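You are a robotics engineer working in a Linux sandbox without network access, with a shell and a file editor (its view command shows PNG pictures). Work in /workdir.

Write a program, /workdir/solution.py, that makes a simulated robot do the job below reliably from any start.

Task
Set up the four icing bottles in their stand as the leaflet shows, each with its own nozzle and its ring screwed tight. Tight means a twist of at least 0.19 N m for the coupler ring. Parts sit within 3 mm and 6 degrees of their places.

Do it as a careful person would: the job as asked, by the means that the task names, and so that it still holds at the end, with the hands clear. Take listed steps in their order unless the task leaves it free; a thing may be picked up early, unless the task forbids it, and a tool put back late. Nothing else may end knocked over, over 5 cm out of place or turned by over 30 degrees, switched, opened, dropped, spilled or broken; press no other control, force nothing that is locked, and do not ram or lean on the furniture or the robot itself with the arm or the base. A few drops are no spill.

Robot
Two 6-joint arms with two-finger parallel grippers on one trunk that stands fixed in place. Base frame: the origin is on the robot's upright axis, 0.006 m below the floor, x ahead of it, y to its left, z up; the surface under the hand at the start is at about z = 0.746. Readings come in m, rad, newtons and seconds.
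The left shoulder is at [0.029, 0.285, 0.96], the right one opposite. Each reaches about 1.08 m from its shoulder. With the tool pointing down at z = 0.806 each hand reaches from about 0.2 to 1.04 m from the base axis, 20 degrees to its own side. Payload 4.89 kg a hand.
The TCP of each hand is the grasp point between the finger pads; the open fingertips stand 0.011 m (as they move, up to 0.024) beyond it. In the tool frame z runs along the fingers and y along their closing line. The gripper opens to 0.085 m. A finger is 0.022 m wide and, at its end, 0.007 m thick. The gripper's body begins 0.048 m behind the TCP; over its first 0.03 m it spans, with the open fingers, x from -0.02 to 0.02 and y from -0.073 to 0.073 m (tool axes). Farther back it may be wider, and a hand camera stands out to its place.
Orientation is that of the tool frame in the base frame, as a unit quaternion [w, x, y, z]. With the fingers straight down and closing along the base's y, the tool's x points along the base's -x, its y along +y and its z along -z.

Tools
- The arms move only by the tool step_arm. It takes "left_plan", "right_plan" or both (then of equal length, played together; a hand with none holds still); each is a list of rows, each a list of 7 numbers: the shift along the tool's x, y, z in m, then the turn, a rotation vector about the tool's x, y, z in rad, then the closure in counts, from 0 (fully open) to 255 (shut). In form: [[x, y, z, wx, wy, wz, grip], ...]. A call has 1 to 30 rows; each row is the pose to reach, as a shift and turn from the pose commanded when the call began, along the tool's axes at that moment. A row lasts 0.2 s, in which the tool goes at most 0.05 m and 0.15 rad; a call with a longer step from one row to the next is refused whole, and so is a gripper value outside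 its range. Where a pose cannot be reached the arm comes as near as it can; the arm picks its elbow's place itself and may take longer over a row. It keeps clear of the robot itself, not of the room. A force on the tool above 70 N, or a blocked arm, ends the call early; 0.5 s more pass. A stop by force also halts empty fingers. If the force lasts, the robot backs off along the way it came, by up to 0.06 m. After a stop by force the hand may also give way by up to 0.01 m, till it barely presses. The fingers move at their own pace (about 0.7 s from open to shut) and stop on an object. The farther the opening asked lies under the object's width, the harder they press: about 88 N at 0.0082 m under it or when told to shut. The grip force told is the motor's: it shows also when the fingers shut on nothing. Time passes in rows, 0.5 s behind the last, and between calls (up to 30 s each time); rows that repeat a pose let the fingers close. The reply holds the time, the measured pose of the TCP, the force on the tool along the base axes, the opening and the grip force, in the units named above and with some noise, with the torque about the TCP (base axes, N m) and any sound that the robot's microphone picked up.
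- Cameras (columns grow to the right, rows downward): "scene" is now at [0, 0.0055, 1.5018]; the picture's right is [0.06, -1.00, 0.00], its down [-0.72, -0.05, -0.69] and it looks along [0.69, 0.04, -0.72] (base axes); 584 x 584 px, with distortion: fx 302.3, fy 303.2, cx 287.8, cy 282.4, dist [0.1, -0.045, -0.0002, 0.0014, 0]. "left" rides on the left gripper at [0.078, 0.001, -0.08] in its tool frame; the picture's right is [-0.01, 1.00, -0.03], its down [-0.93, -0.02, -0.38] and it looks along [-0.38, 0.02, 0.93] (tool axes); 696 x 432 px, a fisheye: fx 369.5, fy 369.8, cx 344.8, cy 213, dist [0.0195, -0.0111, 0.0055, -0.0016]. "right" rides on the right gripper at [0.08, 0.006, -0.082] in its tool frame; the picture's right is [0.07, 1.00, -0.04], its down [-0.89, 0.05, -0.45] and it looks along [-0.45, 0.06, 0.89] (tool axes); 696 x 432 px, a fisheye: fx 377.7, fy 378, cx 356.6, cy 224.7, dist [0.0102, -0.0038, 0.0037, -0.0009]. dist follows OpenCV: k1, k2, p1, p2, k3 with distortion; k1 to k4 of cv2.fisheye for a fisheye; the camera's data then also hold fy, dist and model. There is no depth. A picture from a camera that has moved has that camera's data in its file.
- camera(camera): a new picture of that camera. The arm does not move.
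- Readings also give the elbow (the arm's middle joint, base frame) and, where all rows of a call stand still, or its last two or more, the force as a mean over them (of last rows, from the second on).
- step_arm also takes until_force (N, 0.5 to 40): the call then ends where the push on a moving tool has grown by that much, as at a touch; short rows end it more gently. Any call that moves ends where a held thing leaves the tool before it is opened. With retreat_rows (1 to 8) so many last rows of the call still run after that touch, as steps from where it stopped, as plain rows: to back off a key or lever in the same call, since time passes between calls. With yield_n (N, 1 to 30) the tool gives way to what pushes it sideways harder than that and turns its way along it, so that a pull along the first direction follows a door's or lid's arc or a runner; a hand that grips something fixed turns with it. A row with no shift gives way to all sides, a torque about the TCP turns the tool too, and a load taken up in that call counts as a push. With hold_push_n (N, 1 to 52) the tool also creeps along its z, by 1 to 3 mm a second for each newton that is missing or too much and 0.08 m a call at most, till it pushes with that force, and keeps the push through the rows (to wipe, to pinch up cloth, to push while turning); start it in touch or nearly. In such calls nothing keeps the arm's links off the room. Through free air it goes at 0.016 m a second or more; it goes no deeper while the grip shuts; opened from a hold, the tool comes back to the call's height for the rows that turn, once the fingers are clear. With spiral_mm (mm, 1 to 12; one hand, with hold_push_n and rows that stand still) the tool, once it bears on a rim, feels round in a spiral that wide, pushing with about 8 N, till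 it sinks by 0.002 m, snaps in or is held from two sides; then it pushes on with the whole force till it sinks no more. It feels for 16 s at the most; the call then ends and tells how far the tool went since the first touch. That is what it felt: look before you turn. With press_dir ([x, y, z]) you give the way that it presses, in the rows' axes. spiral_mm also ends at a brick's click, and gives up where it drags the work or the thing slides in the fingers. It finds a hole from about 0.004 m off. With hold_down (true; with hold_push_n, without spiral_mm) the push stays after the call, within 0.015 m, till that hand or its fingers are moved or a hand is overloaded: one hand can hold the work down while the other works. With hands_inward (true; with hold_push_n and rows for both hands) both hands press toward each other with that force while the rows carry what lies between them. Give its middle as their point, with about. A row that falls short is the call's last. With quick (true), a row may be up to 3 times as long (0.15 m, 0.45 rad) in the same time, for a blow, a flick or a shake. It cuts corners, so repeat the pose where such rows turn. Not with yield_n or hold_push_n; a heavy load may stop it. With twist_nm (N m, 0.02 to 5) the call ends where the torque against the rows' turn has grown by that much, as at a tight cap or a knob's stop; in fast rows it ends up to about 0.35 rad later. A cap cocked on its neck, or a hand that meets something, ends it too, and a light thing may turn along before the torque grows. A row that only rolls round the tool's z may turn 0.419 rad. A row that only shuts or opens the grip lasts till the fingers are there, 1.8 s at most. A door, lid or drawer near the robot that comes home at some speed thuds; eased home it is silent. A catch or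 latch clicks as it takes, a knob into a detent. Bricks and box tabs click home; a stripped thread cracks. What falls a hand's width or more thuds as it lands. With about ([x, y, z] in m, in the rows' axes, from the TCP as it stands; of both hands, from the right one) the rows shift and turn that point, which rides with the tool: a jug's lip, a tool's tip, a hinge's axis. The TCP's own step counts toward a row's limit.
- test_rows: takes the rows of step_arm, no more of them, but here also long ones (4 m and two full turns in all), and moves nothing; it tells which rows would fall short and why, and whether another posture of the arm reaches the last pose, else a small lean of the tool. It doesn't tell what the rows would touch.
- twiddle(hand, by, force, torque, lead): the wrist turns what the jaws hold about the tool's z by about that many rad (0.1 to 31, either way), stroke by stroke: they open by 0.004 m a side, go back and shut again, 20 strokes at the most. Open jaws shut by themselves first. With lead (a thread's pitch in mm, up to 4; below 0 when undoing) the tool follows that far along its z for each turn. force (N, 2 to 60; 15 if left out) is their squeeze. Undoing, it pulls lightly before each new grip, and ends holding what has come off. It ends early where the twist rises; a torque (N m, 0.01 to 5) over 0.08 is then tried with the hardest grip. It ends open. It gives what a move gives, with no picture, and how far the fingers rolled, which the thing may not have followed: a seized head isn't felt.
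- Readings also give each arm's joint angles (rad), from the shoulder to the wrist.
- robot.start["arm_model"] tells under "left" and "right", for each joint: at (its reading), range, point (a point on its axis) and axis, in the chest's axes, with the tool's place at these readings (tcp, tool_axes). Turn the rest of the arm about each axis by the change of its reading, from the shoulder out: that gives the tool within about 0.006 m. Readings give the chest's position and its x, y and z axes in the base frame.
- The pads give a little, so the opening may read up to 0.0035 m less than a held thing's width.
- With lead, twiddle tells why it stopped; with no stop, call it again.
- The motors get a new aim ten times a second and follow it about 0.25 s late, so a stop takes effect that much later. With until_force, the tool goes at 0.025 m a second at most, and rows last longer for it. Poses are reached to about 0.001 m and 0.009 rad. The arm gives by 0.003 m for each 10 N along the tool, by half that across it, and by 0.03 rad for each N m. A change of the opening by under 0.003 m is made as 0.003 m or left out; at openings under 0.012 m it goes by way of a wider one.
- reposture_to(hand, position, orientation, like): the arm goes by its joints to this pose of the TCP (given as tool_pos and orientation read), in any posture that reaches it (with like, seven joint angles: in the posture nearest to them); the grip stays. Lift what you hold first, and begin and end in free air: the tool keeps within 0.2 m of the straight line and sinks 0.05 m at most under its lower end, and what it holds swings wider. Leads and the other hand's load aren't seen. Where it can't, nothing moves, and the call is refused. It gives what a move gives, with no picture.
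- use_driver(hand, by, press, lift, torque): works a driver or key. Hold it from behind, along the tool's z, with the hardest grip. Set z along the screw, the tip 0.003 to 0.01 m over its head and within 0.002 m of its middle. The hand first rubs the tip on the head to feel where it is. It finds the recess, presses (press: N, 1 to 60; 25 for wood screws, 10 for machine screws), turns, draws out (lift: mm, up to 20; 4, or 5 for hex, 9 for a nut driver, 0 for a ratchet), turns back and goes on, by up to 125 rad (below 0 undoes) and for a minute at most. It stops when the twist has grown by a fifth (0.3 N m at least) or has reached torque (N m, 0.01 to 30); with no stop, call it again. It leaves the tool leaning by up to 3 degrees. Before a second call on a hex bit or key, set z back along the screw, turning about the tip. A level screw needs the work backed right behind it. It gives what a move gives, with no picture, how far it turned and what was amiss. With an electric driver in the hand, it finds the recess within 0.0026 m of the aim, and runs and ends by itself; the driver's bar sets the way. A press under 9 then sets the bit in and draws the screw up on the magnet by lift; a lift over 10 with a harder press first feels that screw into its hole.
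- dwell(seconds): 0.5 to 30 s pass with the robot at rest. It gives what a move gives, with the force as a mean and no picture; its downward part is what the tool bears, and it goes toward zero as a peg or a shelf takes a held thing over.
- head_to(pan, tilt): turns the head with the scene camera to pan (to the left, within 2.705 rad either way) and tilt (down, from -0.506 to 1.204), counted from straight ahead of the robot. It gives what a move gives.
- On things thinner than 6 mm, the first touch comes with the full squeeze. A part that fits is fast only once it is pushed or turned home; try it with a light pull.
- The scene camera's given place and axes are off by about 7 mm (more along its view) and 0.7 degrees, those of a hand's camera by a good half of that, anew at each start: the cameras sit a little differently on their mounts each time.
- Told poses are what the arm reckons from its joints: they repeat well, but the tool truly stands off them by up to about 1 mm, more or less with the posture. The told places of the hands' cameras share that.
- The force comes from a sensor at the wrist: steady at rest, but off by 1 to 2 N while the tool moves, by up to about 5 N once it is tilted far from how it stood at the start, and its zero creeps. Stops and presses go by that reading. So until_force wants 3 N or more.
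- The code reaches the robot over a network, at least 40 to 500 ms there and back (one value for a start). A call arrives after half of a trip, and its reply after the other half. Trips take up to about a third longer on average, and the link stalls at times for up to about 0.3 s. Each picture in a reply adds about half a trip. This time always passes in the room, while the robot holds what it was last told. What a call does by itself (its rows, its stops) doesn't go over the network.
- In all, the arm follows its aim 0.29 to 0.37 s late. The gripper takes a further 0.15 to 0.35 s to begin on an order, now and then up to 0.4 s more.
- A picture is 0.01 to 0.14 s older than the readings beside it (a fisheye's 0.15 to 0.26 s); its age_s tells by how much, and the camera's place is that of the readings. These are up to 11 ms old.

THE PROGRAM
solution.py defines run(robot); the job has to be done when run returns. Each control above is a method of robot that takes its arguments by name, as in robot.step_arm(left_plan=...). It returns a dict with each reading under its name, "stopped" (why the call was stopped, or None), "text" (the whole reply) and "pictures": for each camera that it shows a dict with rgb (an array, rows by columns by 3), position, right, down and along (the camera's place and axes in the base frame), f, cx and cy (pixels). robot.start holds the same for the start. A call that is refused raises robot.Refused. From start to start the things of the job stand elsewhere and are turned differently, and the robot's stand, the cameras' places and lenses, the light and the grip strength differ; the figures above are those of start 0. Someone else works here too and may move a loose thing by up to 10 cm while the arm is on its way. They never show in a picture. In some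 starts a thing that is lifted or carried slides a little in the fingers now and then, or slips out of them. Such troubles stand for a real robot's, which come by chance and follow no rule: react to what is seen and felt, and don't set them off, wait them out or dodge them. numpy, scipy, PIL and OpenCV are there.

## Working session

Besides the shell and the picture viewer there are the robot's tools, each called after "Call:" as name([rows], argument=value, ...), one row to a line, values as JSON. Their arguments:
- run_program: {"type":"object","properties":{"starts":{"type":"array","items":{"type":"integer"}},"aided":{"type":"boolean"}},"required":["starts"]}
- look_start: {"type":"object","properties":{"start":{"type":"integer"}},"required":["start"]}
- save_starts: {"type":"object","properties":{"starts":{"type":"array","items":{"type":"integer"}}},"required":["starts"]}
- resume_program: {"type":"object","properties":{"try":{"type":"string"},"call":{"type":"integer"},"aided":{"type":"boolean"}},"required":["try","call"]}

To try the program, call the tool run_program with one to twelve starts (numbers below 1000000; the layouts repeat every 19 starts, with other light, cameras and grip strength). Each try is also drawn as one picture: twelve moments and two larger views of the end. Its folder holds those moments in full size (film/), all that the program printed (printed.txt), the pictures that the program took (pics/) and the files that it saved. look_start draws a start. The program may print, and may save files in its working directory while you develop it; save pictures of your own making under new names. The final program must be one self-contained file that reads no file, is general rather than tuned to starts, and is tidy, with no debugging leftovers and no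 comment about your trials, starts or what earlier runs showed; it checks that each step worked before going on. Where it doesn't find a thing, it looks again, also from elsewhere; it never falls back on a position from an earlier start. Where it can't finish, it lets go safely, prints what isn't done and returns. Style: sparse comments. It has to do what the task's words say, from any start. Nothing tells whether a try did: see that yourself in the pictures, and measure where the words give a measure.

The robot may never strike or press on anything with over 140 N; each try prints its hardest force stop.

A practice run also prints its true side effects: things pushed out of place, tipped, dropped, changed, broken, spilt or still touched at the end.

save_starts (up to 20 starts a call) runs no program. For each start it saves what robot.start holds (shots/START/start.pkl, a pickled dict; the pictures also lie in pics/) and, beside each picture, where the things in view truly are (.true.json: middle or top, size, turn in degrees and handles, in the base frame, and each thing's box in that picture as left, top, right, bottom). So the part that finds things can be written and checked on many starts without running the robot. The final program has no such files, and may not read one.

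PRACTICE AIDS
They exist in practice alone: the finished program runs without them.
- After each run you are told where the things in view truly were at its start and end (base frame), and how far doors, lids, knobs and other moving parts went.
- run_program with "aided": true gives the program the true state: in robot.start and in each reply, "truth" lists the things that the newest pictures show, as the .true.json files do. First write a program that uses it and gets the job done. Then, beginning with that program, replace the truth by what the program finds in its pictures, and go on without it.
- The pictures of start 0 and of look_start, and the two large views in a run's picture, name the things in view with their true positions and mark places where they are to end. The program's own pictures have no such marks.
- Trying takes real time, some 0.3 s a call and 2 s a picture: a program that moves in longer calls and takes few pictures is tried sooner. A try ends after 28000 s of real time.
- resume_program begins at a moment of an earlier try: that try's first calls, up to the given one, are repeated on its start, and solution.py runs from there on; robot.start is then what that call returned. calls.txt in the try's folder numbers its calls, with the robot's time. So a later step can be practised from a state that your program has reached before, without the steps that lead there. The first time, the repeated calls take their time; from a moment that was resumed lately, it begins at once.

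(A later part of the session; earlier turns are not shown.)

Call:
run_program(starts=[200,201,202,203,204,205,206,207,208,209,210,211])

```text
start 200: the program ran to its end; ended at 1355 s after 372 calls; force stops 0; side effects: none; picture: runs/031_start200/film.png
truly, at the start (base frame, m): bottle stand middle [0.687, 0.107, 0.769], turned -9.0 degrees; blue icing bottle middle [0.689, 0.407, 0.813], turned -68.0 degrees; green icing bottle middle [0.871, 0.499, 0.813], turned -67.0 degrees; pink icing bottle middle [0.715, 0.463, 0.813], turned -121.0 degrees; yellow icing bottle middle [0.543, 0.298, 0.809], turned 78.0 degrees; round icing nozzle middle [0.896, -0.144, 0.784], turned 156.0 degrees; star icing nozzle middle [0.842, -0.224, 0.783], turned -35.0 degrees; petal icing nozzle middle [0.794, -0.33, 0.767], turned 180.0 degrees; drop icing nozzle middle [0.925, -0.188, 0.771], turned 157.0 degrees; coupler ring middle [0.725, -0.24, 0.771], turned -13.0 degrees; coupler ring middle [0.694, -0.14, 0.771], turned -88.0 degrees; coupler ring middle [0.655, -0.229, 0.771], turned -115.0 degrees; coupler ring middle [0.732, -0.312, 0.761], turned 131.0 degrees; bottle pan middle [0.751, 0.438, 0.756], turned -86.0 degrees; nozzle pan middle [0.81, -0.237, 0.761], turned -93.0 degrees
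truly, at the end (base frame, m): bottle stand middle [0.687, 0.107, 0.769], turned -9.0 degrees; blue icing bottle middle [0.585, 0.136, 0.821], turned -102.0 degrees; green icing bottle middle [0.654, 0.125, 0.821], turned -12.0 degrees; pink icing bottle middle [0.723, 0.115, 0.821], turned -102.0 degrees; yellow icing bottle middle [0.792, 0.104, 0.821], turned 78.0 degrees; round icing nozzle middle [0.585, 0.135, 0.892], turned 163.0 degrees; star icing nozzle middle [0.654, 0.125, 0.891], turned -27.0 degrees; petal icing nozzle middle [0.723, 0.114, 0.893], turned 18.0 degrees; drop icing nozzle middle [0.792, 0.104, 0.889], turned 165.0 degrees; coupler ring middle [0.723, 0.115, 0.868], turned 17.0 degrees; coupler ring middle [0.654, 0.125, 0.868], turned -66.0 degrees; coupler ring middle [0.585, 0.136, 0.868], turned -114.0 degrees; coupler ring middle [0.792, 0.104, 0.868], turned -166.0 degrees; bottle pan middle [0.751, 0.438, 0.756], turned -86.0 degrees
Trying again: the gold nozzle is no longer where it was.
All four bottles are set up.

start 201: the program ran to its end; ended at 1323 s after 397 calls; force stops 0; side effects: none; picture: runs/031_start201/film.png
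truly, at the start (base frame, m): bottle stand middle [0.594, -0.031, 0.755], turned 143.0 degrees; blue icing bottle middle [0.737, 0.192, 0.799], turned 105.0 degrees; green icing bottle middle [0.669, 0.255, 0.799], turned -141.0 degrees; pink icing bottle middle [0.534, 0.214, 0.799], turned 55.0 degrees; yellow icing bottle middle [0.611, 0.289, 0.799], turned -138.0 degrees; round icing nozzle middle [0.792, -0.232, 0.756], turned -71.0 degrees; star icing nozzle middle [0.67, -0.266, 0.769], turned -163.0 degrees; petal icing nozzle middle [0.785, -0.461, 0.753], turned -12.0 degrees; drop icing nozzle middle [0.833, -0.421, 0.749], turned -92.0 degrees; coupler ring middle [0.497, -0.272, 0.743], turned -143.0 degrees; coupler ring middle [0.601, -0.433, 0.753], turned -145.0 degrees; coupler ring middle [0.591, -0.261, 0.757], turned 34.0 degrees; coupler ring middle [0.509, -0.405, 0.743], turned -7.0 degrees; nozzle pan middle [0.703, -0.37, 0.747], turned -96.0 degrees; bottle pan middle [0.652, 0.22, 0.742], turned -95.0 degrees; sprinkles jar middle [0.595, -0.783, 0.77], turned -68.0 degrees
truly, at the end (base frame, m): bottle stand middle [0.594, -0.031, 0.755], turned 143.0 degrees; blue icing bottle middle [0.67, -0.105, 0.807], turned 50.0 degrees; green icing bottle middle [0.614, -0.063, 0.807], turned -130.0 degrees; pink icing bottle middle [0.558, -0.021, 0.807], turned 50.0 degrees; yellow icing bottle middle [0.502, 0.021, 0.807], turned -130.0 degrees; round icing nozzle middle [0.67, -0.105, 0.878], turned -75.0 degrees; star icing nozzle middle [0.614, -0.063, 0.877], turned -163.0 degrees; petal icing nozzle middle [0.558, -0.021, 0.879], turned -85.0 degrees; drop icing nozzle middle [0.502, 0.021, 0.875], turned -49.0 degrees; coupler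 ring middle [0.67, -0.105, 0.853], turned -135.0 degrees; coupler ring middle [0.502, 0.021, 0.853], turned -100.0 degrees; coupler ring middle [0.614, -0.063, 0.853], turned 44.0 degrees; coupler ring middle [0.558, -0.021, 0.853], turned 53.0 degrees; bottle pan middle [0.652, 0.22, 0.742], turned -95.0 degrees; sprinkles jar middle [0.595, -0.783, 0.77], turned -68.0 degrees; nozzle pan middle [0.703, -0.37, 0.747], turned -96.0 degrees
Trying again: the green bottle slipped out of the fingers.
Trying again: the red nozzle lies badly in the fingers.
All four bottles are set up.

start 202: the program ran to its end; ended at 1219 s after 372 calls; force stops 0; side effects: none; picture: runs/031_start202/film.png
truly, at the start (base frame, m): bottle stand middle [0.651, 0.037, 0.767], turned 23.0 degrees; blue icing bottle middle [0.864, 0.298, 0.811], turned -3.0 degrees; green icing bottle middle [0.812, 0.417, 0.811], turned 114.0 degrees; pink icing bottle middle [0.698, 0.357, 0.811], turned 149.0 degrees; yellow icing bottle middle [0.531, 0.398, 0.807], turned -179.0 degrees; round icing nozzle middle [0.879, -0.19, 0.772], turned -122.0 degrees; star icing nozzle middle [0.759, -0.165, 0.781], turned -176.0 degrees; petal icing nozzle middle [0.641, -0.166, 0.783], turned -139.0 degrees; drop icing nozzle middle [0.824, -0.268, 0.779], turned -82.0 degrees; coupler ring middle [0.686, -0.359, 0.759], turned -116.0 degrees; coupler ring middle [0.626, -0.34, 0.759], turned 172.0 degrees; coupler ring middle [0.558, -0.263, 0.755], turned -110.0 degrees; coupler ring middle [0.538, -0.325, 0.755], turned 88.0 degrees; nozzle pan middle [0.745, -0.27, 0.758], turned -95.0 degrees
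truly, at the end (base frame, m): bottle stand middle [0.651, 0.037, 0.767], turned 23.0 degrees; blue icing bottle middle [0.55, 0.007, 0.819], turned -70.0 degrees; green icing bottle middle [0.614, 0.035, 0.819], turned -160.0 degrees; pink icing bottle middle [0.678, 0.062, 0.819], turned 110.0 degrees; yellow icing bottle middle [0.742, 0.09, 0.819], turned 110.0 degrees; round icing nozzle middle [0.55, 0.007, 0.89], turned -96.0 degrees; star icing nozzle middle [0.613, 0.034, 0.889], turned -157.0 degrees; petal icing nozzle middle [0.678, 0.063, 0.891], turned -123.0 degrees; drop icing nozzle middle [0.743, 0.09, 0.887], turned -69.0 degrees; coupler ring middle [0.614, 0.035, 0.865], turned -86.0 degrees; coupler ring middle [0.742, 0.09, 0.865], turned -159.0 degrees; coupler ring middle [0.678, 0.062, 0.865], turned -90.0 degrees; coupler ring middle [0.55, 0.007, 0.865], turned 127.0 degrees; sprinkles jar middle [0.608, -0.734, 0.781], turned -124.0 degrees; bottle pan middle [0.766, 0.334, 0.754], turned -74.0 degrees
All four bottles are set up.

start 203: the program ran to its end; ended at 1275 s after 380 calls; force stops 0; side effects: none; picture: runs/031_start203/film.png
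truly, at the start (base frame, m): bottle stand middle [0.558, 0.072, 0.76], turned 2.0 degrees; blue icing bottle middle [0.685, 0.267, 0.804], turned -66.0 degrees; green icing bottle middle [0.616, 0.405, 0.804], turned -57.0 degrees; pink icing bottle middle [0.769, 0.358, 0.804], turned -113.0 degrees; yellow icing bottle middle [0.615, 0.269, 0.804], turned -56.0 degrees; round icing nozzle middle [0.783, -0.375, 0.752], turned 172.0 degrees; star icing nozzle middle [0.733, -0.236, 0.774], turned -116.0 degrees; petal icing nozzle middle [0.843, -0.335, 0.766], turned -74.0 degrees; drop icing nozzle middle [0.826, -0.191, 0.754], turned 96.0 degrees; coupler ring middle [0.619, -0.224, 0.762], turned 88.0 degrees; coupler ring middle [0.522, -0.334, 0.748], turned -43.0 degrees; coupler ring middle [0.567, -0.228, 0.762], turned 91.0 degrees; coupler ring middle [0.621, -0.392, 0.752], turned 172.0 degrees; nozzle pan middle [0.713, -0.295, 0.752], turned -82.0 degrees; bottle pan middle [0.671, 0.352, 0.747], turned -89.0 degrees
truly, at the end (base frame, m): bottle stand middle [0.558, 0.073, 0.76], turned 2.0 degrees; blue icing bottle middle [0.453, 0.082, 0.812], turned -91.0 degrees; green icing bottle middle [0.523, 0.084, 0.812], turned -1.0 degrees; pink icing bottle middle [0.593, 0.087, 0.812], turned 179.0 degrees; yellow icing bottle middle [0.663, 0.089, 0.812], turned -91.0 degrees; round icing nozzle middle [0.453, 0.082, 0.883], turned -4.0 degrees; star icing nozzle middle [0.523, 0.083, 0.882], turned -89.0 degrees; petal icing nozzle middle [0.593, 0.087, 0.884], turned -34.0 degrees; drop icing nozzle middle [0.663, 0.089, 0.88], turned -151.0 degrees; coupler ring middle [0.453, 0.082, 0.859], turned 116.0 degrees; coupler ring middle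 [0.593, 0.087, 0.859], turned -2.0 degrees; coupler ring middle [0.523, 0.084, 0.859], turned 117.0 degrees; coupler ring middle [0.663, 0.089, 0.859], turned -153.0 degrees; bottle pan middle [0.671, 0.352, 0.747], turned -89.0 degrees; candle box middle [0.537, -0.901, 0.761], turned -70.0 degrees
All four bottles are set up.

start 204: the program ran to its end; ended at 1139 s after 351 calls; force stops 0; side effects: none; picture: runs/031_start204/film.png
truly, at the start (base frame, m): bottle stand middle [0.681, -0.008, 0.755], turned -5.0 degrees; blue icing bottle middle [0.744, 0.247, 0.799], turned 105.0 degrees; green icing bottle middle [0.595, 0.332, 0.799], turned 170.0 degrees; pink icing bottle middle [0.624, 0.426, 0.799], turned 171.0 degrees; yellow icing bottle middle [0.814, 0.246, 0.799], turned 20.0 degrees; round icing nozzle middle [0.721, -0.323, 0.77], turned 83.0 degrees; star icing nozzle middle [0.826, -0.397, 0.748], turned 179.0 degrees; petal icing nozzle middle [0.756, -0.208, 0.771], turned 54.0 degrees; drop icing nozzle middle [0.872, -0.276, 0.757], turned 153.0 degrees; coupler ring middle [0.631, -0.299, 0.757], turned -170.0 degrees; coupler ring middle [0.682, -0.404, 0.747], turned 99.0 degrees; coupler ring middle [0.539, -0.331, 0.743], turned -169.0 degrees; coupler ring middle [0.587, -0.199, 0.743], turned -56.0 degrees; bottle pan middle [0.713, 0.327, 0.742], turned -117.0 degrees; nozzle pan middle [0.74, -0.317, 0.747], turned -84.0 degrees
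truly, at the end (base frame, m): bottle stand middle [0.681, -0.008, 0.755], turned -5.0 degrees; blue icing bottle middle [0.578, 0.013, 0.807], turned 82.0 degrees; green icing bottle middle [0.648, 0.008, 0.807], turned 82.0 degrees; pink icing bottle middle [0.717, 0.002, 0.807], turned -98.0 degrees; yellow icing bottle middle [0.787, -0.004, 0.807], turned -8.0 degrees; round icing nozzle middle [0.578, 0.013, 0.878], turned 90.0 degrees; star icing nozzle middle [0.647, 0.007, 0.877], turned -26.0 degrees; petal icing nozzle middle [0.717, 0.001, 0.879], turned 64.0 degrees; drop icing nozzle middle [0.787, -0.004, 0.875], turned 99.0 degrees; coupler ring middle [0.578, 0.013, 0.854], turned -134.0 degrees; coupler ring middle [0.717, 0.002, 0.854], turned 129.0 degrees; coupler ring middle [0.648, 0.008, 0.854], turned -141.0 degrees; coupler ring middle [0.787, -0.004, 0.854], turned -59.0 degrees; bottle pan middle [0.713, 0.327, 0.742], turned -117.0 degrees; sprinkles jar middle [0.665, -0.772, 0.77], turned -70.0 degrees
All four bottles are set up.

start 205: the program ran to its end; ended at 1285 s after 394 calls; force stops 0; side effects: none; picture: runs/031_start205/film.png
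truly, at the start (base frame, m): bottle stand middle [0.724, 0.056, 0.766], turned -177.0 degrees; blue icing bottle middle [0.787, 0.466, 0.81], turned 147.0 degrees; green icing bottle middle [0.844, 0.35, 0.81], turned -106.0 degrees; pink icing bottle middle [0.638, 0.358, 0.81], turned 130.0 degrees; yellow icing bottle middle [0.701, 0.335, 0.81], turned 127.0 degrees; round icing nozzle middle [0.958, -0.205, 0.771], turned -78.0 degrees; star icing nozzle middle [0.936, -0.151, 0.77], turned 33.0 degrees; petal icing nozzle middle [0.853, -0.094, 0.755], turned -11.0 degrees; drop icing nozzle middle [0.966, -0.308, 0.768], turned -13.0 degrees; coupler ring middle [0.612, -0.172, 0.754], turned 15.0 degrees; coupler ring middle [0.677, -0.232, 0.768], turned -48.0 degrees; coupler ring middle [0.725, -0.2, 0.768], turned -28.0 degrees; coupler ring middle [0.673, -0.347, 0.768], turned -54.0 degrees; bottle pan middle [0.75, 0.409, 0.753], turned -76.0 degrees; nozzle pan middle [0.821, -0.238, 0.758], turned -87.0 degrees
truly, at the end (base frame, m): bottle stand middle [0.724, 0.056, 0.766], turned -177.0 degrees; blue icing bottle middle [0.83, 0.048, 0.818], turned -90.0 degrees; green icing bottle middle [0.76, 0.045, 0.818], turned -90.0 degrees; pink icing bottle middle [0.69, 0.041, 0.818], turned -180.0 degrees; yellow icing bottle middle [0.62, 0.037, 0.818], turned 90.0 degrees; round icing nozzle middle [0.83, 0.049, 0.889], turned -63.0 degrees; star icing nozzle middle [0.76, 0.045, 0.888], turned 44.0 degrees; petal icing nozzle middle [0.69, 0.041, 0.89], turned -16.0 degrees; drop icing nozzle middle [0.62, 0.037, 0.886], turned 17.0 degrees; coupler ring middle [0.62, 0.037, 0.864], turned 25.0 degrees; coupler ring middle [0.76, 0.045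, 0.864], turned -32.0 degrees; coupler ring middle [0.69, 0.041, 0.864], turned -18.0 degrees; coupler ring middle [0.83, 0.048, 0.864], turned -34.0 degrees; sprinkles jar middle [0.728, -0.679, 0.781], turned -103.0 degrees; bottle pan middle [0.75, 0.409, 0.753], turned -76.0 degrees
Trying again: the black nozzle is no longer where it was.
All four bottles are set up.

start 206: the program ran to its end; ended at 1318 s after 369 calls; force stops 0; side effects: none; picture: runs/031_start206/film.png
truly, at the start (base frame, m): bottle stand middle [0.575, -0.053, 0.761], turned 29.0 degrees; blue icing bottle middle [0.766, 0.258, 0.805], turned -13.0 degrees; green icing bottle middle [0.608, 0.396, 0.805], turned 0.0 degrees; pink icing bottle middle [0.617, 0.317, 0.805], turned 10.0 degrees; yellow icing bottle middle [0.719, 0.418, 0.805], turned 17.0 degrees; round icing nozzle middle [0.836, -0.374, 0.766], turned 70.0 degrees; star icing nozzle middle [0.685, -0.258, 0.775], turned 38.0 degrees; petal icing nozzle middle [0.829, -0.263, 0.767], turned 29.0 degrees; drop icing nozzle middle [0.751, -0.42, 0.763], turned -163.0 degrees; coupler ring middle [0.492, -0.313, 0.749], turned -164.0 degrees; coupler ring middle [0.542, -0.268, 0.763], turned -52.0 degrees; coupler ring middle [0.577, -0.448, 0.763], turned -8.0 degrees; coupler ring middle [0.674, -0.441, 0.76], turned -97.0 degrees; nozzle pan middle [0.712, -0.33, 0.753], turned -82.0 degrees; bottle pan middle [0.73, 0.34, 0.748], turned -106.0 degrees
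truly, at the end (base frame, m): bottle stand middle [0.575, -0.053, 0.761], turned 29.0 degrees; blue icing bottle middle [0.477, -0.093, 0.813], turned -63.0 degrees; green icing bottle middle [0.538, -0.059, 0.813], turned -64.0 degrees; pink icing bottle middle [0.599, -0.025, 0.813], turned -64.0 degrees; yellow icing bottle middle [0.661, 0.01, 0.813], turned 116.0 degrees; round icing nozzle middle [0.477, -0.093, 0.884], turned 92.0 degrees; star icing nozzle middle [0.538, -0.059, 0.883], turned 64.0 degrees; petal icing nozzle middle [0.599, -0.025, 0.885], turned 46.0 degrees; drop icing nozzle middle [0.661, 0.01, 0.881], turned -120.0 degrees; coupler ring middle [0.661, 0.01, 0.859], turned -143.0 degrees; coupler ring middle [0.477, -0.093, 0.859], turned -65.0 degrees; coupler ring middle [0.599, -0.025, 0.859], turned 25.0 degrees; coupler ring middle [0.538, -0.059, 0.859], turned -81.0 degrees; sprinkles jar middle [0.563, -0.733, 0.776], turned -89.0 degrees; bottle pan middle [0.73, 0.34, 0.748], turned -106.0 degrees; candle box middle [0.471, -0.901, 0.781], turned -13.0 degrees
All four bottles are set up.

start 207: the program ran to its end; ended at 1181 s after 352 calls; force stops 0; side effects: none; picture: runs/031_start207/film.png
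truly, at the start (base frame, m): bottle stand middle [0.51, 0.166, 0.764], turned 9.0 degrees; blue icing bottle middle [0.545, 0.49, 0.808], turned -71.0 degrees; green icing bottle middle [0.744, 0.326, 0.808], turned -37.0 degrees; pink icing bottle middle [0.625, 0.356, 0.808], turned 11.0 degrees; yellow icing bottle middle [0.327, 0.354, 0.804], turned -33.0 degrees; round icing nozzle middle [0.788, -0.265, 0.769], turned -48.0 degrees; star icing nozzle middle [0.79, -0.16, 0.757], turned -97.0 degrees; petal icing nozzle middle [0.631, -0.091, 0.766], turned 52.0 degrees; drop icing nozzle middle [0.674, -0.206, 0.776], turned 131.0 degrees; coupler ring middle [0.55, -0.173, 0.766], turned 155.0 degrees; coupler ring middle [0.608, -0.2, 0.766], turned -69.0 degrees; coupler ring middle [0.502, -0.309, 0.76], turned 106.0 degrees; coupler ring middle [0.612, -0.32, 0.761], turned 29.0 degrees; nozzle pan middle [0.667, -0.218, 0.755], turned -85.0 degrees; bottle pan middle [0.63, 0.393, 0.751], turned -106.0 degrees; leaflet middle [0.938, 0.122, 0.876], turned -86.0 degrees
truly, at the end (base frame, m): bottle stand middle [0.51, 0.166, 0.764], turned 9.0 degrees; blue icing bottle middle [0.404, 0.164, 0.816], turned -85.0 degrees; green icing bottle middle [0.474, 0.174, 0.816], turned -85.0 degrees; pink icing bottle middle [0.543, 0.184, 0.816], turned 5.0 degrees; yellow icing bottle middle [0.612, 0.195, 0.816], turned 5.0 degrees; round icing nozzle middle [0.404, 0.164, 0.887], turned -4.0 degrees; star icing nozzle middle [0.474, 0.174, 0.886], turned 37.0 degrees; petal icing nozzle middle [0.543, 0.184, 0.888], turned 75.0 degrees; drop icing nozzle middle [0.612, 0.194, 0.884], turned 157.0 degrees; coupler ring middle [0.543, 0.184, 0.862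], turned -175.0 degrees; coupler ring middle [0.404, 0.164, 0.862], turned -38.0 degrees; coupler ring middle [0.612, 0.195, 0.862], turned 95.0 degrees; coupler ring middle [0.474, 0.174, 0.862], turned 72.0 degrees; sprinkles jar middle [0.558, -0.67, 0.778], turned -85.0 degrees; bottle pan middle [0.63, 0.393, 0.751], turned -106.0 degrees; candle box middle [0.506, -0.807, 0.765], turned -109.0 degrees
All four bottles are set up.

start 208: the program ran to its end; ended at 1192 s after 378 calls; force stops 0; side effects: none; picture: runs/031_start208/film.png
truly, at the start (base frame, m): bottle stand middle [0.695, 0.076, 0.75], turned 170.0 degrees; blue icing bottle middle [0.809, 0.413, 0.794], turned -148.0 degrees; green icing bottle middle [0.501, 0.311, 0.79], turned 96.0 degrees; pink icing bottle middle [0.871, 0.447, 0.794], turned -18.0 degrees; yellow icing bottle middle [0.745, 0.396, 0.794], turned 122.0 degrees; round icing nozzle middle [0.807, -0.322, 0.747], turned 1.0 degrees; star icing nozzle middle [0.824, -0.287, 0.764], turned -107.0 degrees; petal icing nozzle middle [0.746, -0.214, 0.766], turned 16.0 degrees; drop icing nozzle middle [0.921, -0.281, 0.752], turned 71.0 degrees; coupler ring middle [0.571, -0.318, 0.738], turned 161.0 degrees; coupler ring middle [0.682, -0.142, 0.752], turned -21.0 degrees; coupler ring middle [0.62, -0.165, 0.752], turned 147.0 degrees; coupler ring middle [0.675, -0.361, 0.75], turned -82.0 degrees; bottle pan middle [0.783, 0.366, 0.737], turned -86.0 degrees; nozzle pan middle [0.777, -0.247, 0.742], turned -85.0 degrees
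truly, at the end (base frame, m): bottle stand middle [0.695, 0.076, 0.75], turned 170.0 degrees; blue icing bottle middle [0.796, 0.045, 0.802], turned 167.0 degrees; green icing bottle middle [0.727, 0.057, 0.802], turned 77.0 degrees; pink icing bottle middle [0.658, 0.069, 0.802], turned -103.0 degrees; yellow icing bottle middle [0.589, 0.08, 0.802], turned 77.0 degrees; round icing nozzle middle [0.796, 0.045, 0.873], turned -117.0 degrees; star icing nozzle middle [0.727, 0.057, 0.872], turned -87.0 degrees; petal icing nozzle middle [0.658, 0.069, 0.874], turned 39.0 degrees; drop icing nozzle middle [0.59, 0.08, 0.87], turned 106.0 degrees; coupler ring middle [0.589, 0.08, 0.849], turned -165.0 degrees; coupler ring middle [0.796, 0.045, 0.849], turned -8.0 degrees; coupler ring middle [0.727, 0.057, 0.849], turned 160.0 degrees; coupler ring middle [0.658, 0.069, 0.849], turned -51.0 degrees; sprinkles jar middle [0.634, -0.718, 0.765], turned -99.0 degrees; candle box middle [0.545, -0.906, 0.77], turned 102.0 degrees
Trying again: the white ring is no longer where it was.
All four bottles are set up.

start 209: the program ran to its end; ended at 1206 s after 364 calls; force stops 0; side effects: none; picture: runs/031_start209/film.png
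truly, at the start (base frame, m): bottle stand middle [0.489, -0.035, 0.766], turned -175.0 degrees; blue icing bottle middle [0.58, 0.332, 0.81], turned -76.0 degrees; green icing bottle middle [0.538, 0.391, 0.81], turned -150.0 degrees; pink icing bottle middle [0.729, 0.389, 0.81], turned 75.0 degrees; yellow icing bottle middle [0.749, 0.272, 0.81], turned 98.0 degrees; round icing nozzle middle [0.538, -0.168, 0.767], turned -40.0 degrees; star icing nozzle middle [0.664, -0.17, 0.78], turned 157.0 degrees; petal icing nozzle middle [0.684, -0.246, 0.782], turned 176.0 degrees; drop icing nozzle middle [0.757, -0.36, 0.768], turned -145.0 degrees; coupler ring middle [0.513, -0.213, 0.768], turned -108.0 degrees; coupler ring middle [0.498, -0.349, 0.754], turned -82.0 degrees; coupler ring middle [0.603, -0.371, 0.758], turned -98.0 degrees; coupler ring middle [0.59, -0.301, 0.768], turned 13.0 degrees; bottle pan middle [0.663, 0.345, 0.753], turned -82.0 degrees; nozzle pan middle [0.678, -0.276, 0.757], turned -79.0 degrees; leaflet middle [0.968, -0.022, 0.879], turned -88.0 degrees
truly, at the end (base frame, m): bottle stand middle [0.489, -0.035, 0.766], turned -175.0 degrees; blue icing bottle middle [0.595, -0.039, 0.818], turned -89.0 degrees; green icing bottle middle [0.525, -0.045, 0.818], turned -179.0 degrees; pink icing bottle middle [0.455, -0.051, 0.818], turned 1.0 degrees; yellow icing bottle middle [0.386, -0.057, 0.818], turned 91.0 degrees; round icing nozzle middle [0.595, -0.039, 0.889], turned -32.0 degrees; star icing nozzle middle [0.525, -0.045, 0.888], turned 151.0 degrees; petal icing nozzle middle [0.456, -0.051, 0.89], turned -180.0 degrees; drop icing nozzle middle [0.386, -0.057, 0.886], turned -109.0 degrees; coupler ring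 middle [0.595, -0.039, 0.864], turned -96.0 degrees; coupler ring middle [0.455, -0.051, 0.864], turned -46.0 degrees; coupler ring middle [0.386, -0.057, 0.864], turned -61.0 degrees; coupler ring middle [0.525, -0.045, 0.864], turned 39.0 degrees; sprinkles jar middle [0.562, -0.749, 0.78], turned -99.0 degrees; bottle pan middle [0.663, 0.345, 0.753], turned -82.0 degrees; candle box middle [0.532, -0.884, 0.758], turned -88.0 degrees
Trying again: the white ring is no longer where it was.
All four bottles are set up.

start 210: the program ran to its end; ended at 1216 s after 345 calls; force stops 0; side effects: none; picture: runs/031_start210/film.png
truly, at the start (base frame, m): bottle stand middle [0.673, 0.167, 0.763], turned 139.0 degrees; blue icing bottle middle [0.662, 0.457, 0.807], turned 32.0 degrees; green icing bottle middle [0.477, 0.331, 0.803], turned 119.0 degrees; pink icing bottle middle [0.672, 0.374, 0.807], turned -160.0 degrees; yellow icing bottle middle [0.732, 0.484, 0.807], turned 134.0 degrees; round icing nozzle middle [0.969, -0.18, 0.768], turned 38.0 degrees; star icing nozzle middle [0.962, -0.024, 0.767], turned -12.0 degrees; petal icing nozzle middle [0.88, -0.174, 0.779], turned -170.0 degrees; drop icing nozzle middle [0.881, 0.018, 0.761], turned -111.0 degrees; coupler ring middle [0.794, -0.251, 0.762], turned -91.0 degrees; coupler ring middle [0.762, -0.133, 0.765], turned 92.0 degrees; coupler ring middle [0.715, -0.068, 0.765], turned 30.0 degrees; coupler ring middle [0.625, -0.165, 0.751], turned -3.0 degrees; bottle pan middle [0.703, 0.468, 0.75], turned -81.0 degrees
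truly, at the end (base frame, m): bottle stand middle [0.673, 0.167, 0.763], turned 139.0 degrees; blue icing bottle middle [0.744, 0.088, 0.815], turned -44.0 degrees; green icing bottle middle [0.691, 0.134, 0.815], turned 136.0 degrees; pink icing bottle middle [0.638, 0.18, 0.815], turned 136.0 degrees; yellow icing bottle middle [0.585, 0.226, 0.815], turned 136.0 degrees; round icing nozzle middle [0.744, 0.088, 0.886], turned 58.0 degrees; star icing nozzle middle [0.69, 0.134, 0.885], turned -5.0 degrees; petal icing nozzle middle [0.637, 0.18, 0.887], turned -137.0 degrees; drop icing nozzle middle [0.585, 0.225, 0.883], turned -88.0 degrees; coupler ring middle [0.585, 0.226, 0.861], turned -64.0 degrees; coupler ring middle [0.691, 0.134, 0.861], turned 113.0 degrees; coupler ring middle [0.744, 0.088, 0.861], turned 26.0 degrees; coupler ring middle [0.638, 0.18, 0.861], turned 18.0 degrees; bottle pan middle [0.703, 0.468, 0.75], turned -81.0 degrees
All four bottles are set up.

start 211: the program ran to its end; ended at 1308 s after 416 calls; force stops 0; side effects: none; picture: runs/031_start211/film.png
truly, at the start (base frame, m): bottle stand middle [0.575, -0.025, 0.755], turned -70.0 degrees; blue icing bottle middle [0.727, 0.238, 0.799], turned 169.0 degrees; green icing bottle middle [0.561, 0.213, 0.795], turned -118.0 degrees; pink icing bottle middle [0.883, 0.348, 0.799], turned -56.0 degrees; yellow icing bottle middle [0.846, 0.213, 0.799], turned 127.0 degrees; round icing nozzle middle [0.797, -0.429, 0.747], turned 142.0 degrees; star icing nozzle middle [0.638, -0.442, 0.748], turned -2.0 degrees; petal icing nozzle middle [0.722, -0.436, 0.753], turned -11.0 degrees; drop icing nozzle middle [0.796, -0.355, 0.757],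 turned 98.0 degrees; coupler ring middle [0.559, -0.454, 0.754], turned -168.0 degrees; coupler ring middle [0.54, -0.326, 0.757], turned 3.0 degrees; coupler ring middle [0.542, -0.261, 0.757], turned 82.0 degrees; coupler ring middle [0.474, -0.335, 0.743], turned -164.0 degrees; nozzle pan middle [0.687, -0.354, 0.747], turned -92.0 degrees
truly, at the end (base frame, m): bottle stand middle [0.575, -0.025, 0.755], turned -70.0 degrees; blue icing bottle middle [0.551, 0.078, 0.807], turned 107.0 degrees; green icing bottle middle [0.575, 0.012, 0.807], turned -163.0 degrees; pink icing bottle middle [0.6, -0.054, 0.807], turned -73.0 degrees; yellow icing bottle middle [0.624, -0.119, 0.807], turned 107.0 degrees; round icing nozzle middle [0.551, 0.078, 0.878], turned -134.0 degrees; star icing nozzle middle [0.576, 0.013, 0.877], turned 137.0 degrees; petal icing nozzle middle [0.6, -0.053, 0.879], turned -134.0 degrees; drop icing nozzle middle [0.624, -0.12, 0.875], turned 112.0 degrees; coupler ring middle [0.6, -0.054, 0.853], turned -150.0 degrees; coupler ring middle [0.551, 0.078, 0.853], turned 45.0 degrees; coupler ring middle [0.575, 0.012, 0.853], turned 93.0 degrees; coupler ring middle [0.624, -0.119, 0.853], turned -143.0 degrees; sprinkles jar middle [0.534, -0.852, 0.77], turned -49.0 degrees; nozzle pan middle [0.687, -0.354, 0.747], turned -92.0 degrees
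Trying again: the white ring does not sit in its place.
All four bottles are set up.
```

```bash
cd /workdir; ls runs/031_start211 | head; tail -12 runs/031_start211/calls.txt | cut -c1-220; for d in runs/031_*; do echo -n "$(grep -c 'torque' $d/calls.txt) "; done; echo; cat st.py
```

```text
calls.txt
film
film.png
pics
printed.txt
solution.py
405 1278.2 s step_arm
406 1280.5 s step_arm
407 1287.3 s step_arm
408 1288.8 s step_arm
409 1290.9 s step_arm
410 1292.2 s step_arm
411 1294.4 s step_arm
412 1299.0 s step_arm
413 1300.5 s step_arm
414 1303.0 s step_arm
415 1303.1 s camera
416 1308.0 s step_arm
0 0 0 0 0 0 0 0 0 0 0 0 
import sys,re
for d in sys.argv[1:]:
    out=''
    for l in open(d+'/log.txt'):
        if ' twiddle ' in l: out+=' | T%.1f%s'%(float(l.split()[2]),'' if 'None' in l else '!')
        m=re.search(r'stroke (.*?) (-?\d\.\d+) 0\.0\d\d \[.*\] \[(.*)\]',l)
        if m and 'fell' not in m[1]: out+=' %s%.2f(%.2f)'%('' if m[1]=='None' else '*',float(m[2]),float(m[3].split()[2]))
        m=re.search(r'home\? \[(.*)\] (\S+) (\S+)',l)
        if m: out+=' h%.1f/%.2f'%(float(m[1].split()[2]),float(m[3]))
    print(d.split('start')[1],out)
```

View /workdir/runs/031_start211/film.png

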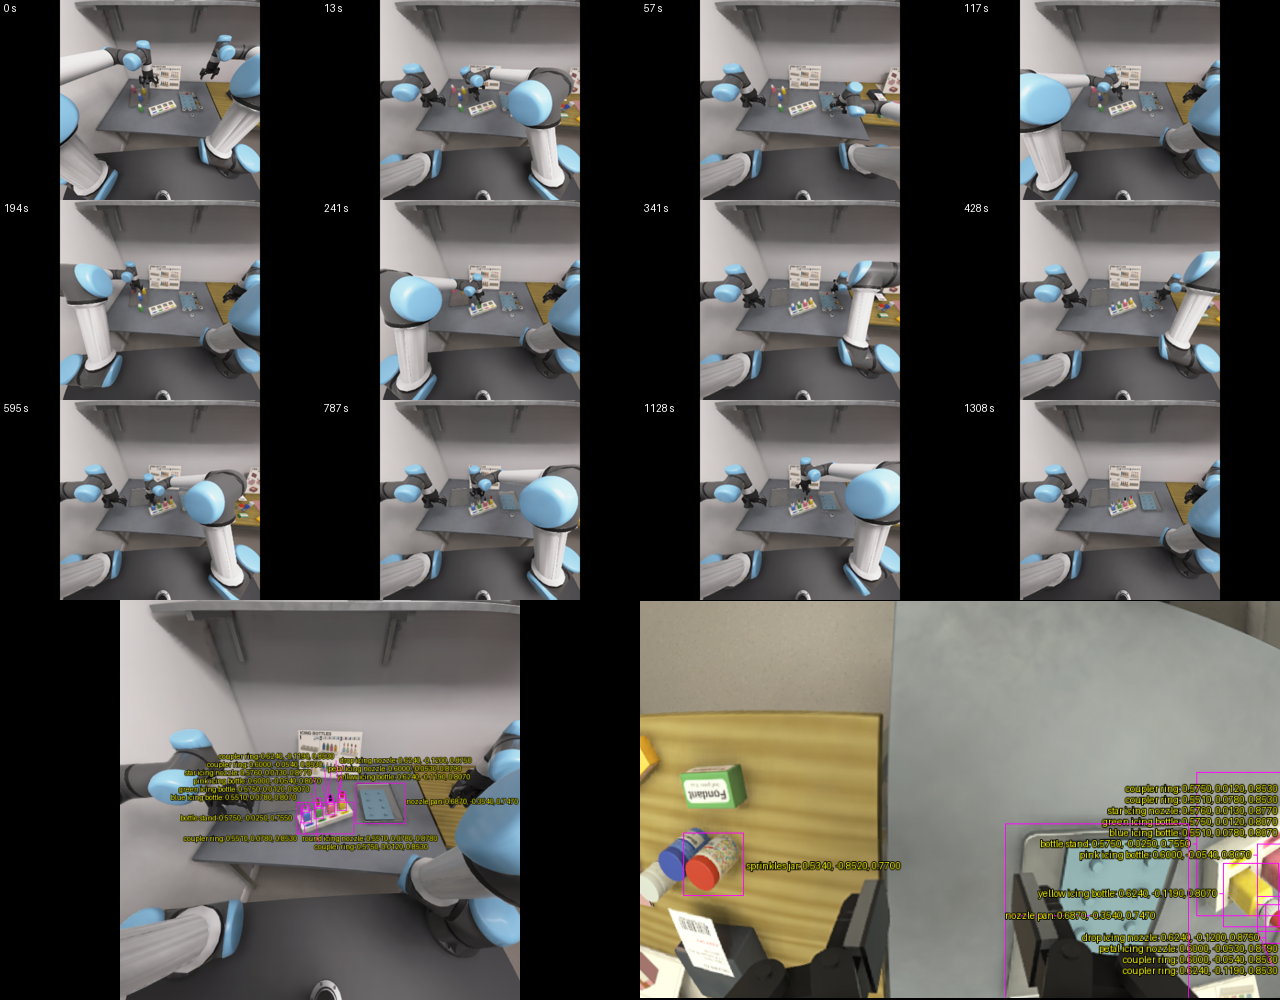

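Call:
run_program(starts=[212,213,214,215,216,217,218])

```text
start 212: the program ran to its end; ended at 1243 s after 368 calls; force stops 0; side effects: none; picture: runs/032_start212/film.png
truly, at the start (base frame, m): bottle stand middle [0.5, 0.085, 0.768], turned 87.0 degrees; blue icing bottle middle [0.771, 0.483, 0.812], turned -177.0 degrees; green icing bottle middle [0.654, 0.508, 0.812], turned 68.0 degrees; pink icing bottle middle [0.667, 0.393, 0.812], turned 5.0 degrees; yellow icing bottle middle [0.832, 0.423, 0.812], turned 10.0 degrees; round icing nozzle middle [0.699, -0.127, 0.769], turned 46.0 degrees; star icing nozzle middle [0.801, -0.299, 0.761], turned 90.0 degrees; petal icing nozzle middle [0.779, -0.349, 0.761], turned -52.0 degrees; drop icing nozzle middle [0.837, -0.137, 0.758], turned 47.0 degrees; coupler ring middle [0.647, -0.28, 0.77], turned -27.0 degrees; coupler ring middle [0.556, -0.315, 0.76], turned 150.0 degrees; coupler ring middle [0.58, -0.205, 0.77], turned -102.0 degrees; coupler ring middle [0.486, -0.235, 0.756], turned 22.0 degrees; nozzle pan middle [0.687, -0.256, 0.76], turned -100.0 degrees; sprinkles jar middle [0.574, -0.668, 0.783], turned -89.0 degrees
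truly, at the end (base frame, m): bottle stand middle [0.498, 0.086, 0.768], turned 88.0 degrees; blue icing bottle middle [0.481, -0.018, 0.82], turned 175.0 degrees; green icing bottle middle [0.484, 0.051, 0.82], turned -95.0 degrees; pink icing bottle middle [0.486, 0.121, 0.82], turned -5.0 degrees; yellow icing bottle middle [0.488, 0.191, 0.82], turned -5.0 degrees; round icing nozzle middle [0.481, -0.019, 0.891], turned 34.0 degrees; star icing nozzle middle [0.484, 0.051, 0.89], turned 12.0 degrees; petal icing nozzle middle [0.486, 0.121, 0.892], turned 126.0 degrees; drop icing nozzle middle [0.488, 0.191, 0.888], turned -19.0 degrees; coupler ring middle [0.484, 0.051, 0.867], turned 4.0 degrees; coupler ring middle [0.488, 0.191, 0.867], turned -165.0 degrees; coupler ring middle [0.481, -0.018, 0.867], turned -91.0 degrees; coupler ring middle [0.486, 0.121, 0.867], turned 56.0 degrees; sprinkles jar middle [0.574, -0.668, 0.783], turned -89.0 degrees; candle box middle [0.429, -0.815, 0.769], turned -139.0 degrees; sugar pearl jar middle [0.531, -0.839, 0.783], turned -82.0 degrees
All four bottles are set up.

start 213: the program ran to its end; ended at 1172 s after 363 calls; force stops 0; side effects: none; picture: runs/032_start213/film.png
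truly, at the start (base frame, m): bottle stand middle [0.662, 0.19, 0.761], turned 6.0 degrees; blue icing bottle middle [0.624, 0.428, 0.805], turned 100.0 degrees; green icing bottle middle [0.525, 0.39, 0.801], turned 7.0 degrees; pink icing bottle middle [0.845, 0.495, 0.805], turned 141.0 degrees; yellow icing bottle middle [0.777, 0.583, 0.805], turned 102.0 degrees; round icing nozzle middle [0.947, -0.171, 0.758], turned 29.0 degrees; star icing nozzle middle [0.737, -0.052, 0.775], turned -4.0 degrees; petal icing nozzle middle [0.856, -0.246, 0.777], turned 176.0 degrees; drop icing nozzle middle [0.878, -0.137, 0.773], turned 120.0 degrees; coupler ring middle [0.627, -0.101, 0.756], turned 9.0 degrees; coupler ring middle [0.785, -0.144, 0.763], turned -51.0 degrees; coupler ring middle [0.703, -0.13, 0.763], turned -137.0 degrees; coupler ring middle [0.661, -0.227, 0.749], turned -35.0 degrees; nozzle pan middle [0.832, -0.129, 0.753], turned -62.0 degrees; bottle pan middle [0.724, 0.511, 0.748], turned -73.0 degrees
truly, at the end (base frame, m): bottle stand middle [0.661, 0.188, 0.761], turned 5.0 degrees; blue icing bottle middle [0.555, 0.191, 0.813], turned 92.0 degrees; green icing bottle middle [0.625, 0.198, 0.813], turned 2.0 degrees; pink icing bottle middle [0.695, 0.205, 0.813], turned 92.0 degrees; yellow icing bottle middle [0.764, 0.211, 0.813], turned -178.0 degrees; round icing nozzle middle [0.555, 0.191, 0.884], turned 100.0 degrees; star icing nozzle middle [0.625, 0.198, 0.883], turned 12.0 degrees; petal icing nozzle middle [0.694, 0.204, 0.885], turned -157.0 degrees; drop icing nozzle middle [0.765, 0.211, 0.881], turned 128.0 degrees; coupler ring middle [0.764, 0.211, 0.859], turned 25.0 degrees; coupler ring middle [0.555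, 0.191, 0.859], turned -30.0 degrees; coupler ring middle [0.625, 0.198, 0.859], turned -114.0 degrees; coupler ring middle [0.695, 0.205, 0.859], turned -2.0 degrees; bottle pan middle [0.724, 0.511, 0.748], turned -73.0 degrees
All four bottles are set up.

start 214: the program ran to its end; ended at 1484 s after 447 calls; force stops 0; side effects: none; picture: runs/032_start214/film.png
truly, at the start (base frame, m): bottle stand middle [0.519, 0.07, 0.762], turned -67.0 degrees; blue icing bottle middle [0.567, 0.463, 0.806], turned 152.0 degrees; green icing bottle middle [0.7, 0.379, 0.806], turned -3.0 degrees; pink icing bottle middle [0.641, 0.414, 0.806], turned 48.0 degrees; yellow icing bottle middle [0.538, 0.402, 0.806], turned 154.0 degrees; round icing nozzle middle [0.661, -0.139, 0.777], turned 144.0 degrees; star icing nozzle middle [0.747, -0.146, 0.766], turned 23.0 degrees; petal icing nozzle middle [0.692, -0.19, 0.778], turned 6.0 degrees; drop icing nozzle middle [0.6, -0.165, 0.774], turned 48.0 degrees; coupler ring middle [0.578, -0.359, 0.759], turned 107.0 degrees; coupler ring middle [0.42, -0.223, 0.75], turned 10.0 degrees; coupler ring middle [0.547, -0.292, 0.764], turned 75.0 degrees; coupler ring middle [0.456, -0.322, 0.75], turned -43.0 degrees; nozzle pan middle [0.648, -0.239, 0.754], turned -73.0 degrees; bottle pan middle [0.628, 0.387, 0.749], turned -96.0 degrees; leaflet middle [0.936, 0.065, 0.875], turned -90.0 degrees
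truly, at the end (base frame, m): bottle stand middle [0.519, 0.07, 0.762], turned -67.0 degrees; blue icing bottle middle [0.49, 0.172, 0.814], turned 110.0 degrees; green icing bottle middle [0.517, 0.107, 0.814], turned -70.0 degrees; pink icing bottle middle [0.544, 0.043, 0.814], turned 19.0 degrees; yellow icing bottle middle [0.571, -0.022, 0.814], turned -160.0 degrees; round icing nozzle middle [0.491, 0.171, 0.885], turned 160.0 degrees; star icing nozzle middle [0.517, 0.107, 0.884], turned 26.0 degrees; petal icing nozzle middle [0.544, 0.042, 0.886], turned 18.0 degrees; drop icing nozzle middle [0.571, -0.022, 0.882], turned -127.0 degrees; coupler ring middle [0.571, -0.022, 0.86], turned 135.0 degrees; coupler ring middle [0.517, 0.107, 0.86], turned 41.0 degrees; coupler ring middle [0.49, 0.172, 0.86], turned 113.0 degrees; coupler ring middle [0.544, 0.043, 0.86], turned -11.0 degrees; bottle pan middle [0.628, 0.387, 0.749], turned -96.0 degrees; sprinkles jar middle [0.532, -0.768, 0.777], turned -114.0 degrees; candle box middle [0.418, -0.867, 0.754], turned -100.0 degrees
Trying again: the yellow bottle slipped out of the fingers.
Trying again: the red nozzle slipped out of the fingers.
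All four bottles are set up.

start 215: the program ran to its end; ended at 1377 s after 384 calls; force stops 0; side effects: none; picture: runs/032_start215/film.png
truly, at the start (base frame, m): bottle stand middle [0.634, -0.04, 0.751], turned -54.0 degrees; blue icing bottle middle [0.627, 0.369, 0.795], turned 162.0 degrees; green icing bottle middle [0.829, 0.206, 0.795], turned 156.0 degrees; pink icing bottle middle [0.842, 0.28, 0.795], turned 68.0 degrees; yellow icing bottle middle [0.512, 0.208, 0.791], turned 60.0 degrees; round icing nozzle middle [0.772, -0.343, 0.766], turned -31.0 degrees; star icing nozzle middle [0.718, -0.317, 0.765], turned -61.0 degrees; petal icing nozzle middle [0.777, -0.412, 0.757], turned -112.0 degrees; drop icing nozzle middle [0.735, -0.445, 0.763], turned 103.0 degrees; coupler ring middle [0.482, -0.269, 0.739], turned 142.0 degrees; coupler ring middle [0.533, -0.453, 0.748], turned 71.0 degrees; coupler ring middle [0.588, -0.425, 0.753], turned -142.0 degrees; coupler ring middle [0.591, -0.324, 0.753], turned 127.0 degrees; nozzle pan middle [0.673, -0.382, 0.742], turned -100.0 degrees; bottle pan middle [0.73, 0.286, 0.738], turned -96.0 degrees
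truly, at the end (base frame, m): bottle stand middle [0.635, -0.039, 0.751], turned -54.0 degrees; blue icing bottle middle [0.585, 0.054, 0.803], turned 122.0 degrees; green icing bottle middle [0.626, -0.003, 0.803], turned -148.0 degrees; pink icing bottle middle [0.667, -0.06, 0.803], turned 33.0 degrees; yellow icing bottle middle [0.707, -0.116, 0.803], turned 32.0 degrees; round icing nozzle middle [0.585, 0.054, 0.874], turned -2.0 degrees; star icing nozzle middle [0.626, -0.002, 0.873], turned -39.0 degrees; petal icing nozzle middle [0.667, -0.06, 0.875], turned -87.0 degrees; drop icing nozzle middle [0.707, -0.116, 0.871], turned 123.0 degrees; coupler ring middle [0.707, -0.116, 0.849], turned 149.0 degrees; coupler ring middle [0.667, -0.06, 0.849], turned 92.0 degrees; coupler ring middle [0.585, 0.054, 0.849], turned -101.0 degrees; coupler ring middle [0.626, -0.003, 0.849], turned 151.0 degrees; sprinkles jar middle [0.568, -0.779, 0.765], turned -61.0 degrees; nozzle pan middle [0.673, -0.382, 0.742], turned -100.0 degrees; bottle pan middle [0.73, 0.286, 0.738], turned -96.0 degrees
Trying again: the black nozzle is no longer where it was.
Trying again: the red nozzle is no longer where it was.
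All four bottles are set up.

start 216: the program ran to its end; ended at 1308 s after 365 calls; force stops 0; side effects: none; picture: runs/032_start216/film.png
truly, at the start (base frame, m): bottle stand middle [0.619, 0.081, 0.761], turned 8.0 degrees; blue icing bottle middle [0.848, 0.3, 0.805], turned -102.0 degrees; green icing bottle middle [0.577, 0.485, 0.801], turned -8.0 degrees; pink icing bottle middle [0.738, 0.375, 0.805], turned -139.0 degrees; yellow icing bottle middle [0.438, 0.329, 0.801], turned 66.0 degrees; round icing nozzle middle [0.679, -0.15, 0.776], turned -151.0 degrees; star icing nozzle middle [0.8, -0.201, 0.765], turned 99.0 degrees; petal icing nozzle middle [0.762, -0.116, 0.75], turned 162.0 degrees; drop icing nozzle middle [0.663, -0.347, 0.763], turned 96.0 degrees; coupler ring middle [0.476, -0.118, 0.749], turned 138.0 degrees; coupler ring middle [0.477, -0.212, 0.749], turned -100.0 degrees; coupler ring middle [0.553, -0.189, 0.763], turned 87.0 degrees; coupler ring middle [0.536, -0.315, 0.761], turned -176.0 degrees; nozzle pan middle [0.661, -0.261, 0.752], turned -96.0 degrees; bottle pan middle [0.756, 0.389, 0.748], turned -100.0 degrees; leaflet middle [0.978, -0.016, 0.874], turned -97.0 degrees
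truly, at the end (base frame, m): bottle stand middle [0.619, 0.081, 0.761], turned 8.0 degrees; blue icing bottle middle [0.514, 0.079, 0.813], turned -85.0 degrees; green icing bottle middle [0.583, 0.089, 0.813], turned -85.0 degrees; pink icing bottle middle [0.652, 0.099, 0.813], turned -175.0 degrees; yellow icing bottle middle [0.721, 0.109, 0.813], turned 5.0 degrees; round icing nozzle middle [0.513, 0.08, 0.884], turned -147.0 degrees; star icing nozzle middle [0.583, 0.089, 0.883], turned 105.0 degrees; petal icing nozzle middle [0.653, 0.099, 0.885], turned 6.0 degrees; drop icing nozzle middle [0.722, 0.109, 0.881], turned 116.0 degrees; coupler ring middle [0.583, 0.089, 0.859], turned 165.0 degrees; coupler ring middle [0.652, 0.099, 0.859], turned -84.0 degrees; coupler ring middle [0.514, 0.079, 0.859], turned 102.0 degrees; coupler ring middle [0.721, 0.109, 0.859], turned -157.0 degrees; sprinkles jar middle [0.464, -0.714, 0.775], turned -90.0 degrees; label feeder middle [0.601, -0.727, 0.778], turned -91.0 degrees; sugar pearl jar middle [0.502, -0.847, 0.775], turned -145.0 degrees
All four bottles are set up.

start 217: the program ran to its end; ended at 1121 s after 351 calls; force stops 0; side effects: none; picture: runs/032_start217/film.png
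truly, at the start (base frame, m): bottle stand middle [0.575, 0.07, 0.768], turned -69.0 degrees; blue icing bottle middle [0.813, 0.369, 0.812], turned 164.0 degrees; green icing bottle middle [0.485, 0.282, 0.808], turned -74.0 degrees; pink icing bottle middle [0.677, 0.364, 0.812], turned -16.0 degrees; yellow icing bottle middle [0.593, 0.408, 0.812], turned -130.0 degrees; round icing nozzle middle [0.812, -0.091, 0.769], turned 99.0 degrees; star icing nozzle middle [0.806, -0.328, 0.761], turned -170.0 degrees; petal icing nozzle middle [0.739, -0.11, 0.77], turned 176.0 degrees; drop icing nozzle middle [0.807, -0.258, 0.78], turned 5.0 degrees; coupler ring middle [0.711, -0.315, 0.77], turned -85.0 degrees; coupler ring middle [0.598, -0.295, 0.756], turned 175.0 degrees; coupler ring middle [0.621, -0.223, 0.77], turned -97.0 degrees; coupler ring middle [0.672, -0.175, 0.77], turned -112.0 degrees; bottle pan middle [0.678, 0.409, 0.755], turned -79.0 degrees; nozzle pan middle [0.778, -0.249, 0.76], turned -77.0 degrees; sprinkles jar middle [0.784, -0.697, 0.783], turned -65.0 degrees
truly, at the end (base frame, m): bottle stand middle [0.575, 0.07, 0.768], turned -69.0 degrees; blue icing bottle middle [0.549, 0.173, 0.82], turned 107.0 degrees; green icing bottle middle [0.574, 0.108, 0.82], turned -72.0 degrees; pink icing bottle middle [0.6, 0.042, 0.82], turned -72.0 degrees; yellow icing bottle middle [0.625, -0.023, 0.82], turned -161.0 degrees; round icing nozzle middle [0.549, 0.174, 0.891], turned 106.0 degrees; star icing nozzle middle [0.574, 0.108, 0.89], turned 151.0 degrees; petal icing nozzle middle [0.6, 0.042, 0.892], turned -178.0 degrees; drop icing nozzle middle [0.625, -0.023, 0.888], turned 18.0 degrees; coupler ring middle [0.625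, -0.023, 0.867], turned -62.0 degrees; coupler ring middle [0.6, 0.042, 0.867], turned -162.0 degrees; coupler ring middle [0.549, 0.173, 0.867], turned -59.0 degrees; coupler ring middle [0.574, 0.108, 0.867], turned -89.0 degrees; bottle pan middle [0.678, 0.409, 0.755], turned -79.0 degrees
All four bottles are set up.

start 218: the program ran to its end; ended at 1227 s after 389 calls; force stops 0; side effects: none; picture: runs/032_start218/film.png
truly, at the start (base frame, m): bottle stand middle [0.626, -0.1, 0.763], turned 32.0 degrees; blue icing bottle middle [0.759, 0.32, 0.807], turned -22.0 degrees; green icing bottle middle [0.607, 0.352, 0.807], turned -176.0 degrees; pink icing bottle middle [0.866, 0.267, 0.807], turned -171.0 degrees; yellow icing bottle middle [0.523, 0.221, 0.803], turned 148.0 degrees; round icing nozzle middle [0.706, -0.508, 0.768], turned -32.0 degrees; star icing nozzle middle [0.72, -0.396, 0.777], turned -154.0 degrees; petal icing nozzle middle [0.758, -0.432, 0.756], turned 81.0 degrees; drop icing nozzle middle [0.719, -0.263, 0.753], turned -13.0 degrees; coupler ring middle [0.597, -0.37, 0.765], turned -80.0 degrees; coupler ring middle [0.457, -0.296, 0.751], turned -26.0 degrees; coupler ring middle [0.5, -0.478, 0.755], turned -23.0 degrees; coupler ring middle [0.485, -0.389, 0.765], turned 37.0 degrees; nozzle pan middle [0.631, -0.401, 0.754], turned -97.0 degrees; bottle pan middle [0.728, 0.286, 0.75], turned -84.0 degrees; sprinkles jar middle [0.519, -0.823, 0.777], turned -65.0 degrees
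truly, at the end (base frame, m): bottle stand middle [0.626, -0.1, 0.763], turned 32.0 degrees; blue icing bottle middle [0.53, -0.144, 0.815], turned -62.0 degrees; green icing bottle middle [0.59, -0.108, 0.815], turned -62.0 degrees; pink icing bottle middle [0.649, -0.071, 0.815], turned -62.0 degrees; yellow icing bottle middle [0.709, -0.034, 0.815], turned 119.0 degrees; round icing nozzle middle [0.53, -0.144, 0.886], turned -8.0 degrees; star icing nozzle middle [0.59, -0.108, 0.885], turned -114.0 degrees; petal icing nozzle middle [0.649, -0.071, 0.887], turned 42.0 degrees; drop icing nozzle middle [0.709, -0.034, 0.883], turned -91.0 degrees; coupler ring middle [0.53, -0.144, 0.861], turned -76.0 degrees; coupler ring middle [0.709, -0.034, 0.861], turned -2.0 degrees; coupler ring middle [0.649, -0.071, 0.861], turned -9.0 degrees; coupler ring middle [0.59, -0.108, 0.861], turned 60.0 degrees; nozzle pan middle [0.631, -0.401, 0.754], turned -97.0 degrees; sprinkles jar middle [0.519, -0.823, 0.777], turned -65.0 degrees; bottle pan middle [0.728, 0.286, 0.75], turned -84.0 degrees
Trying again: the white ring is no longer where it was.
All four bottles are set up.
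```

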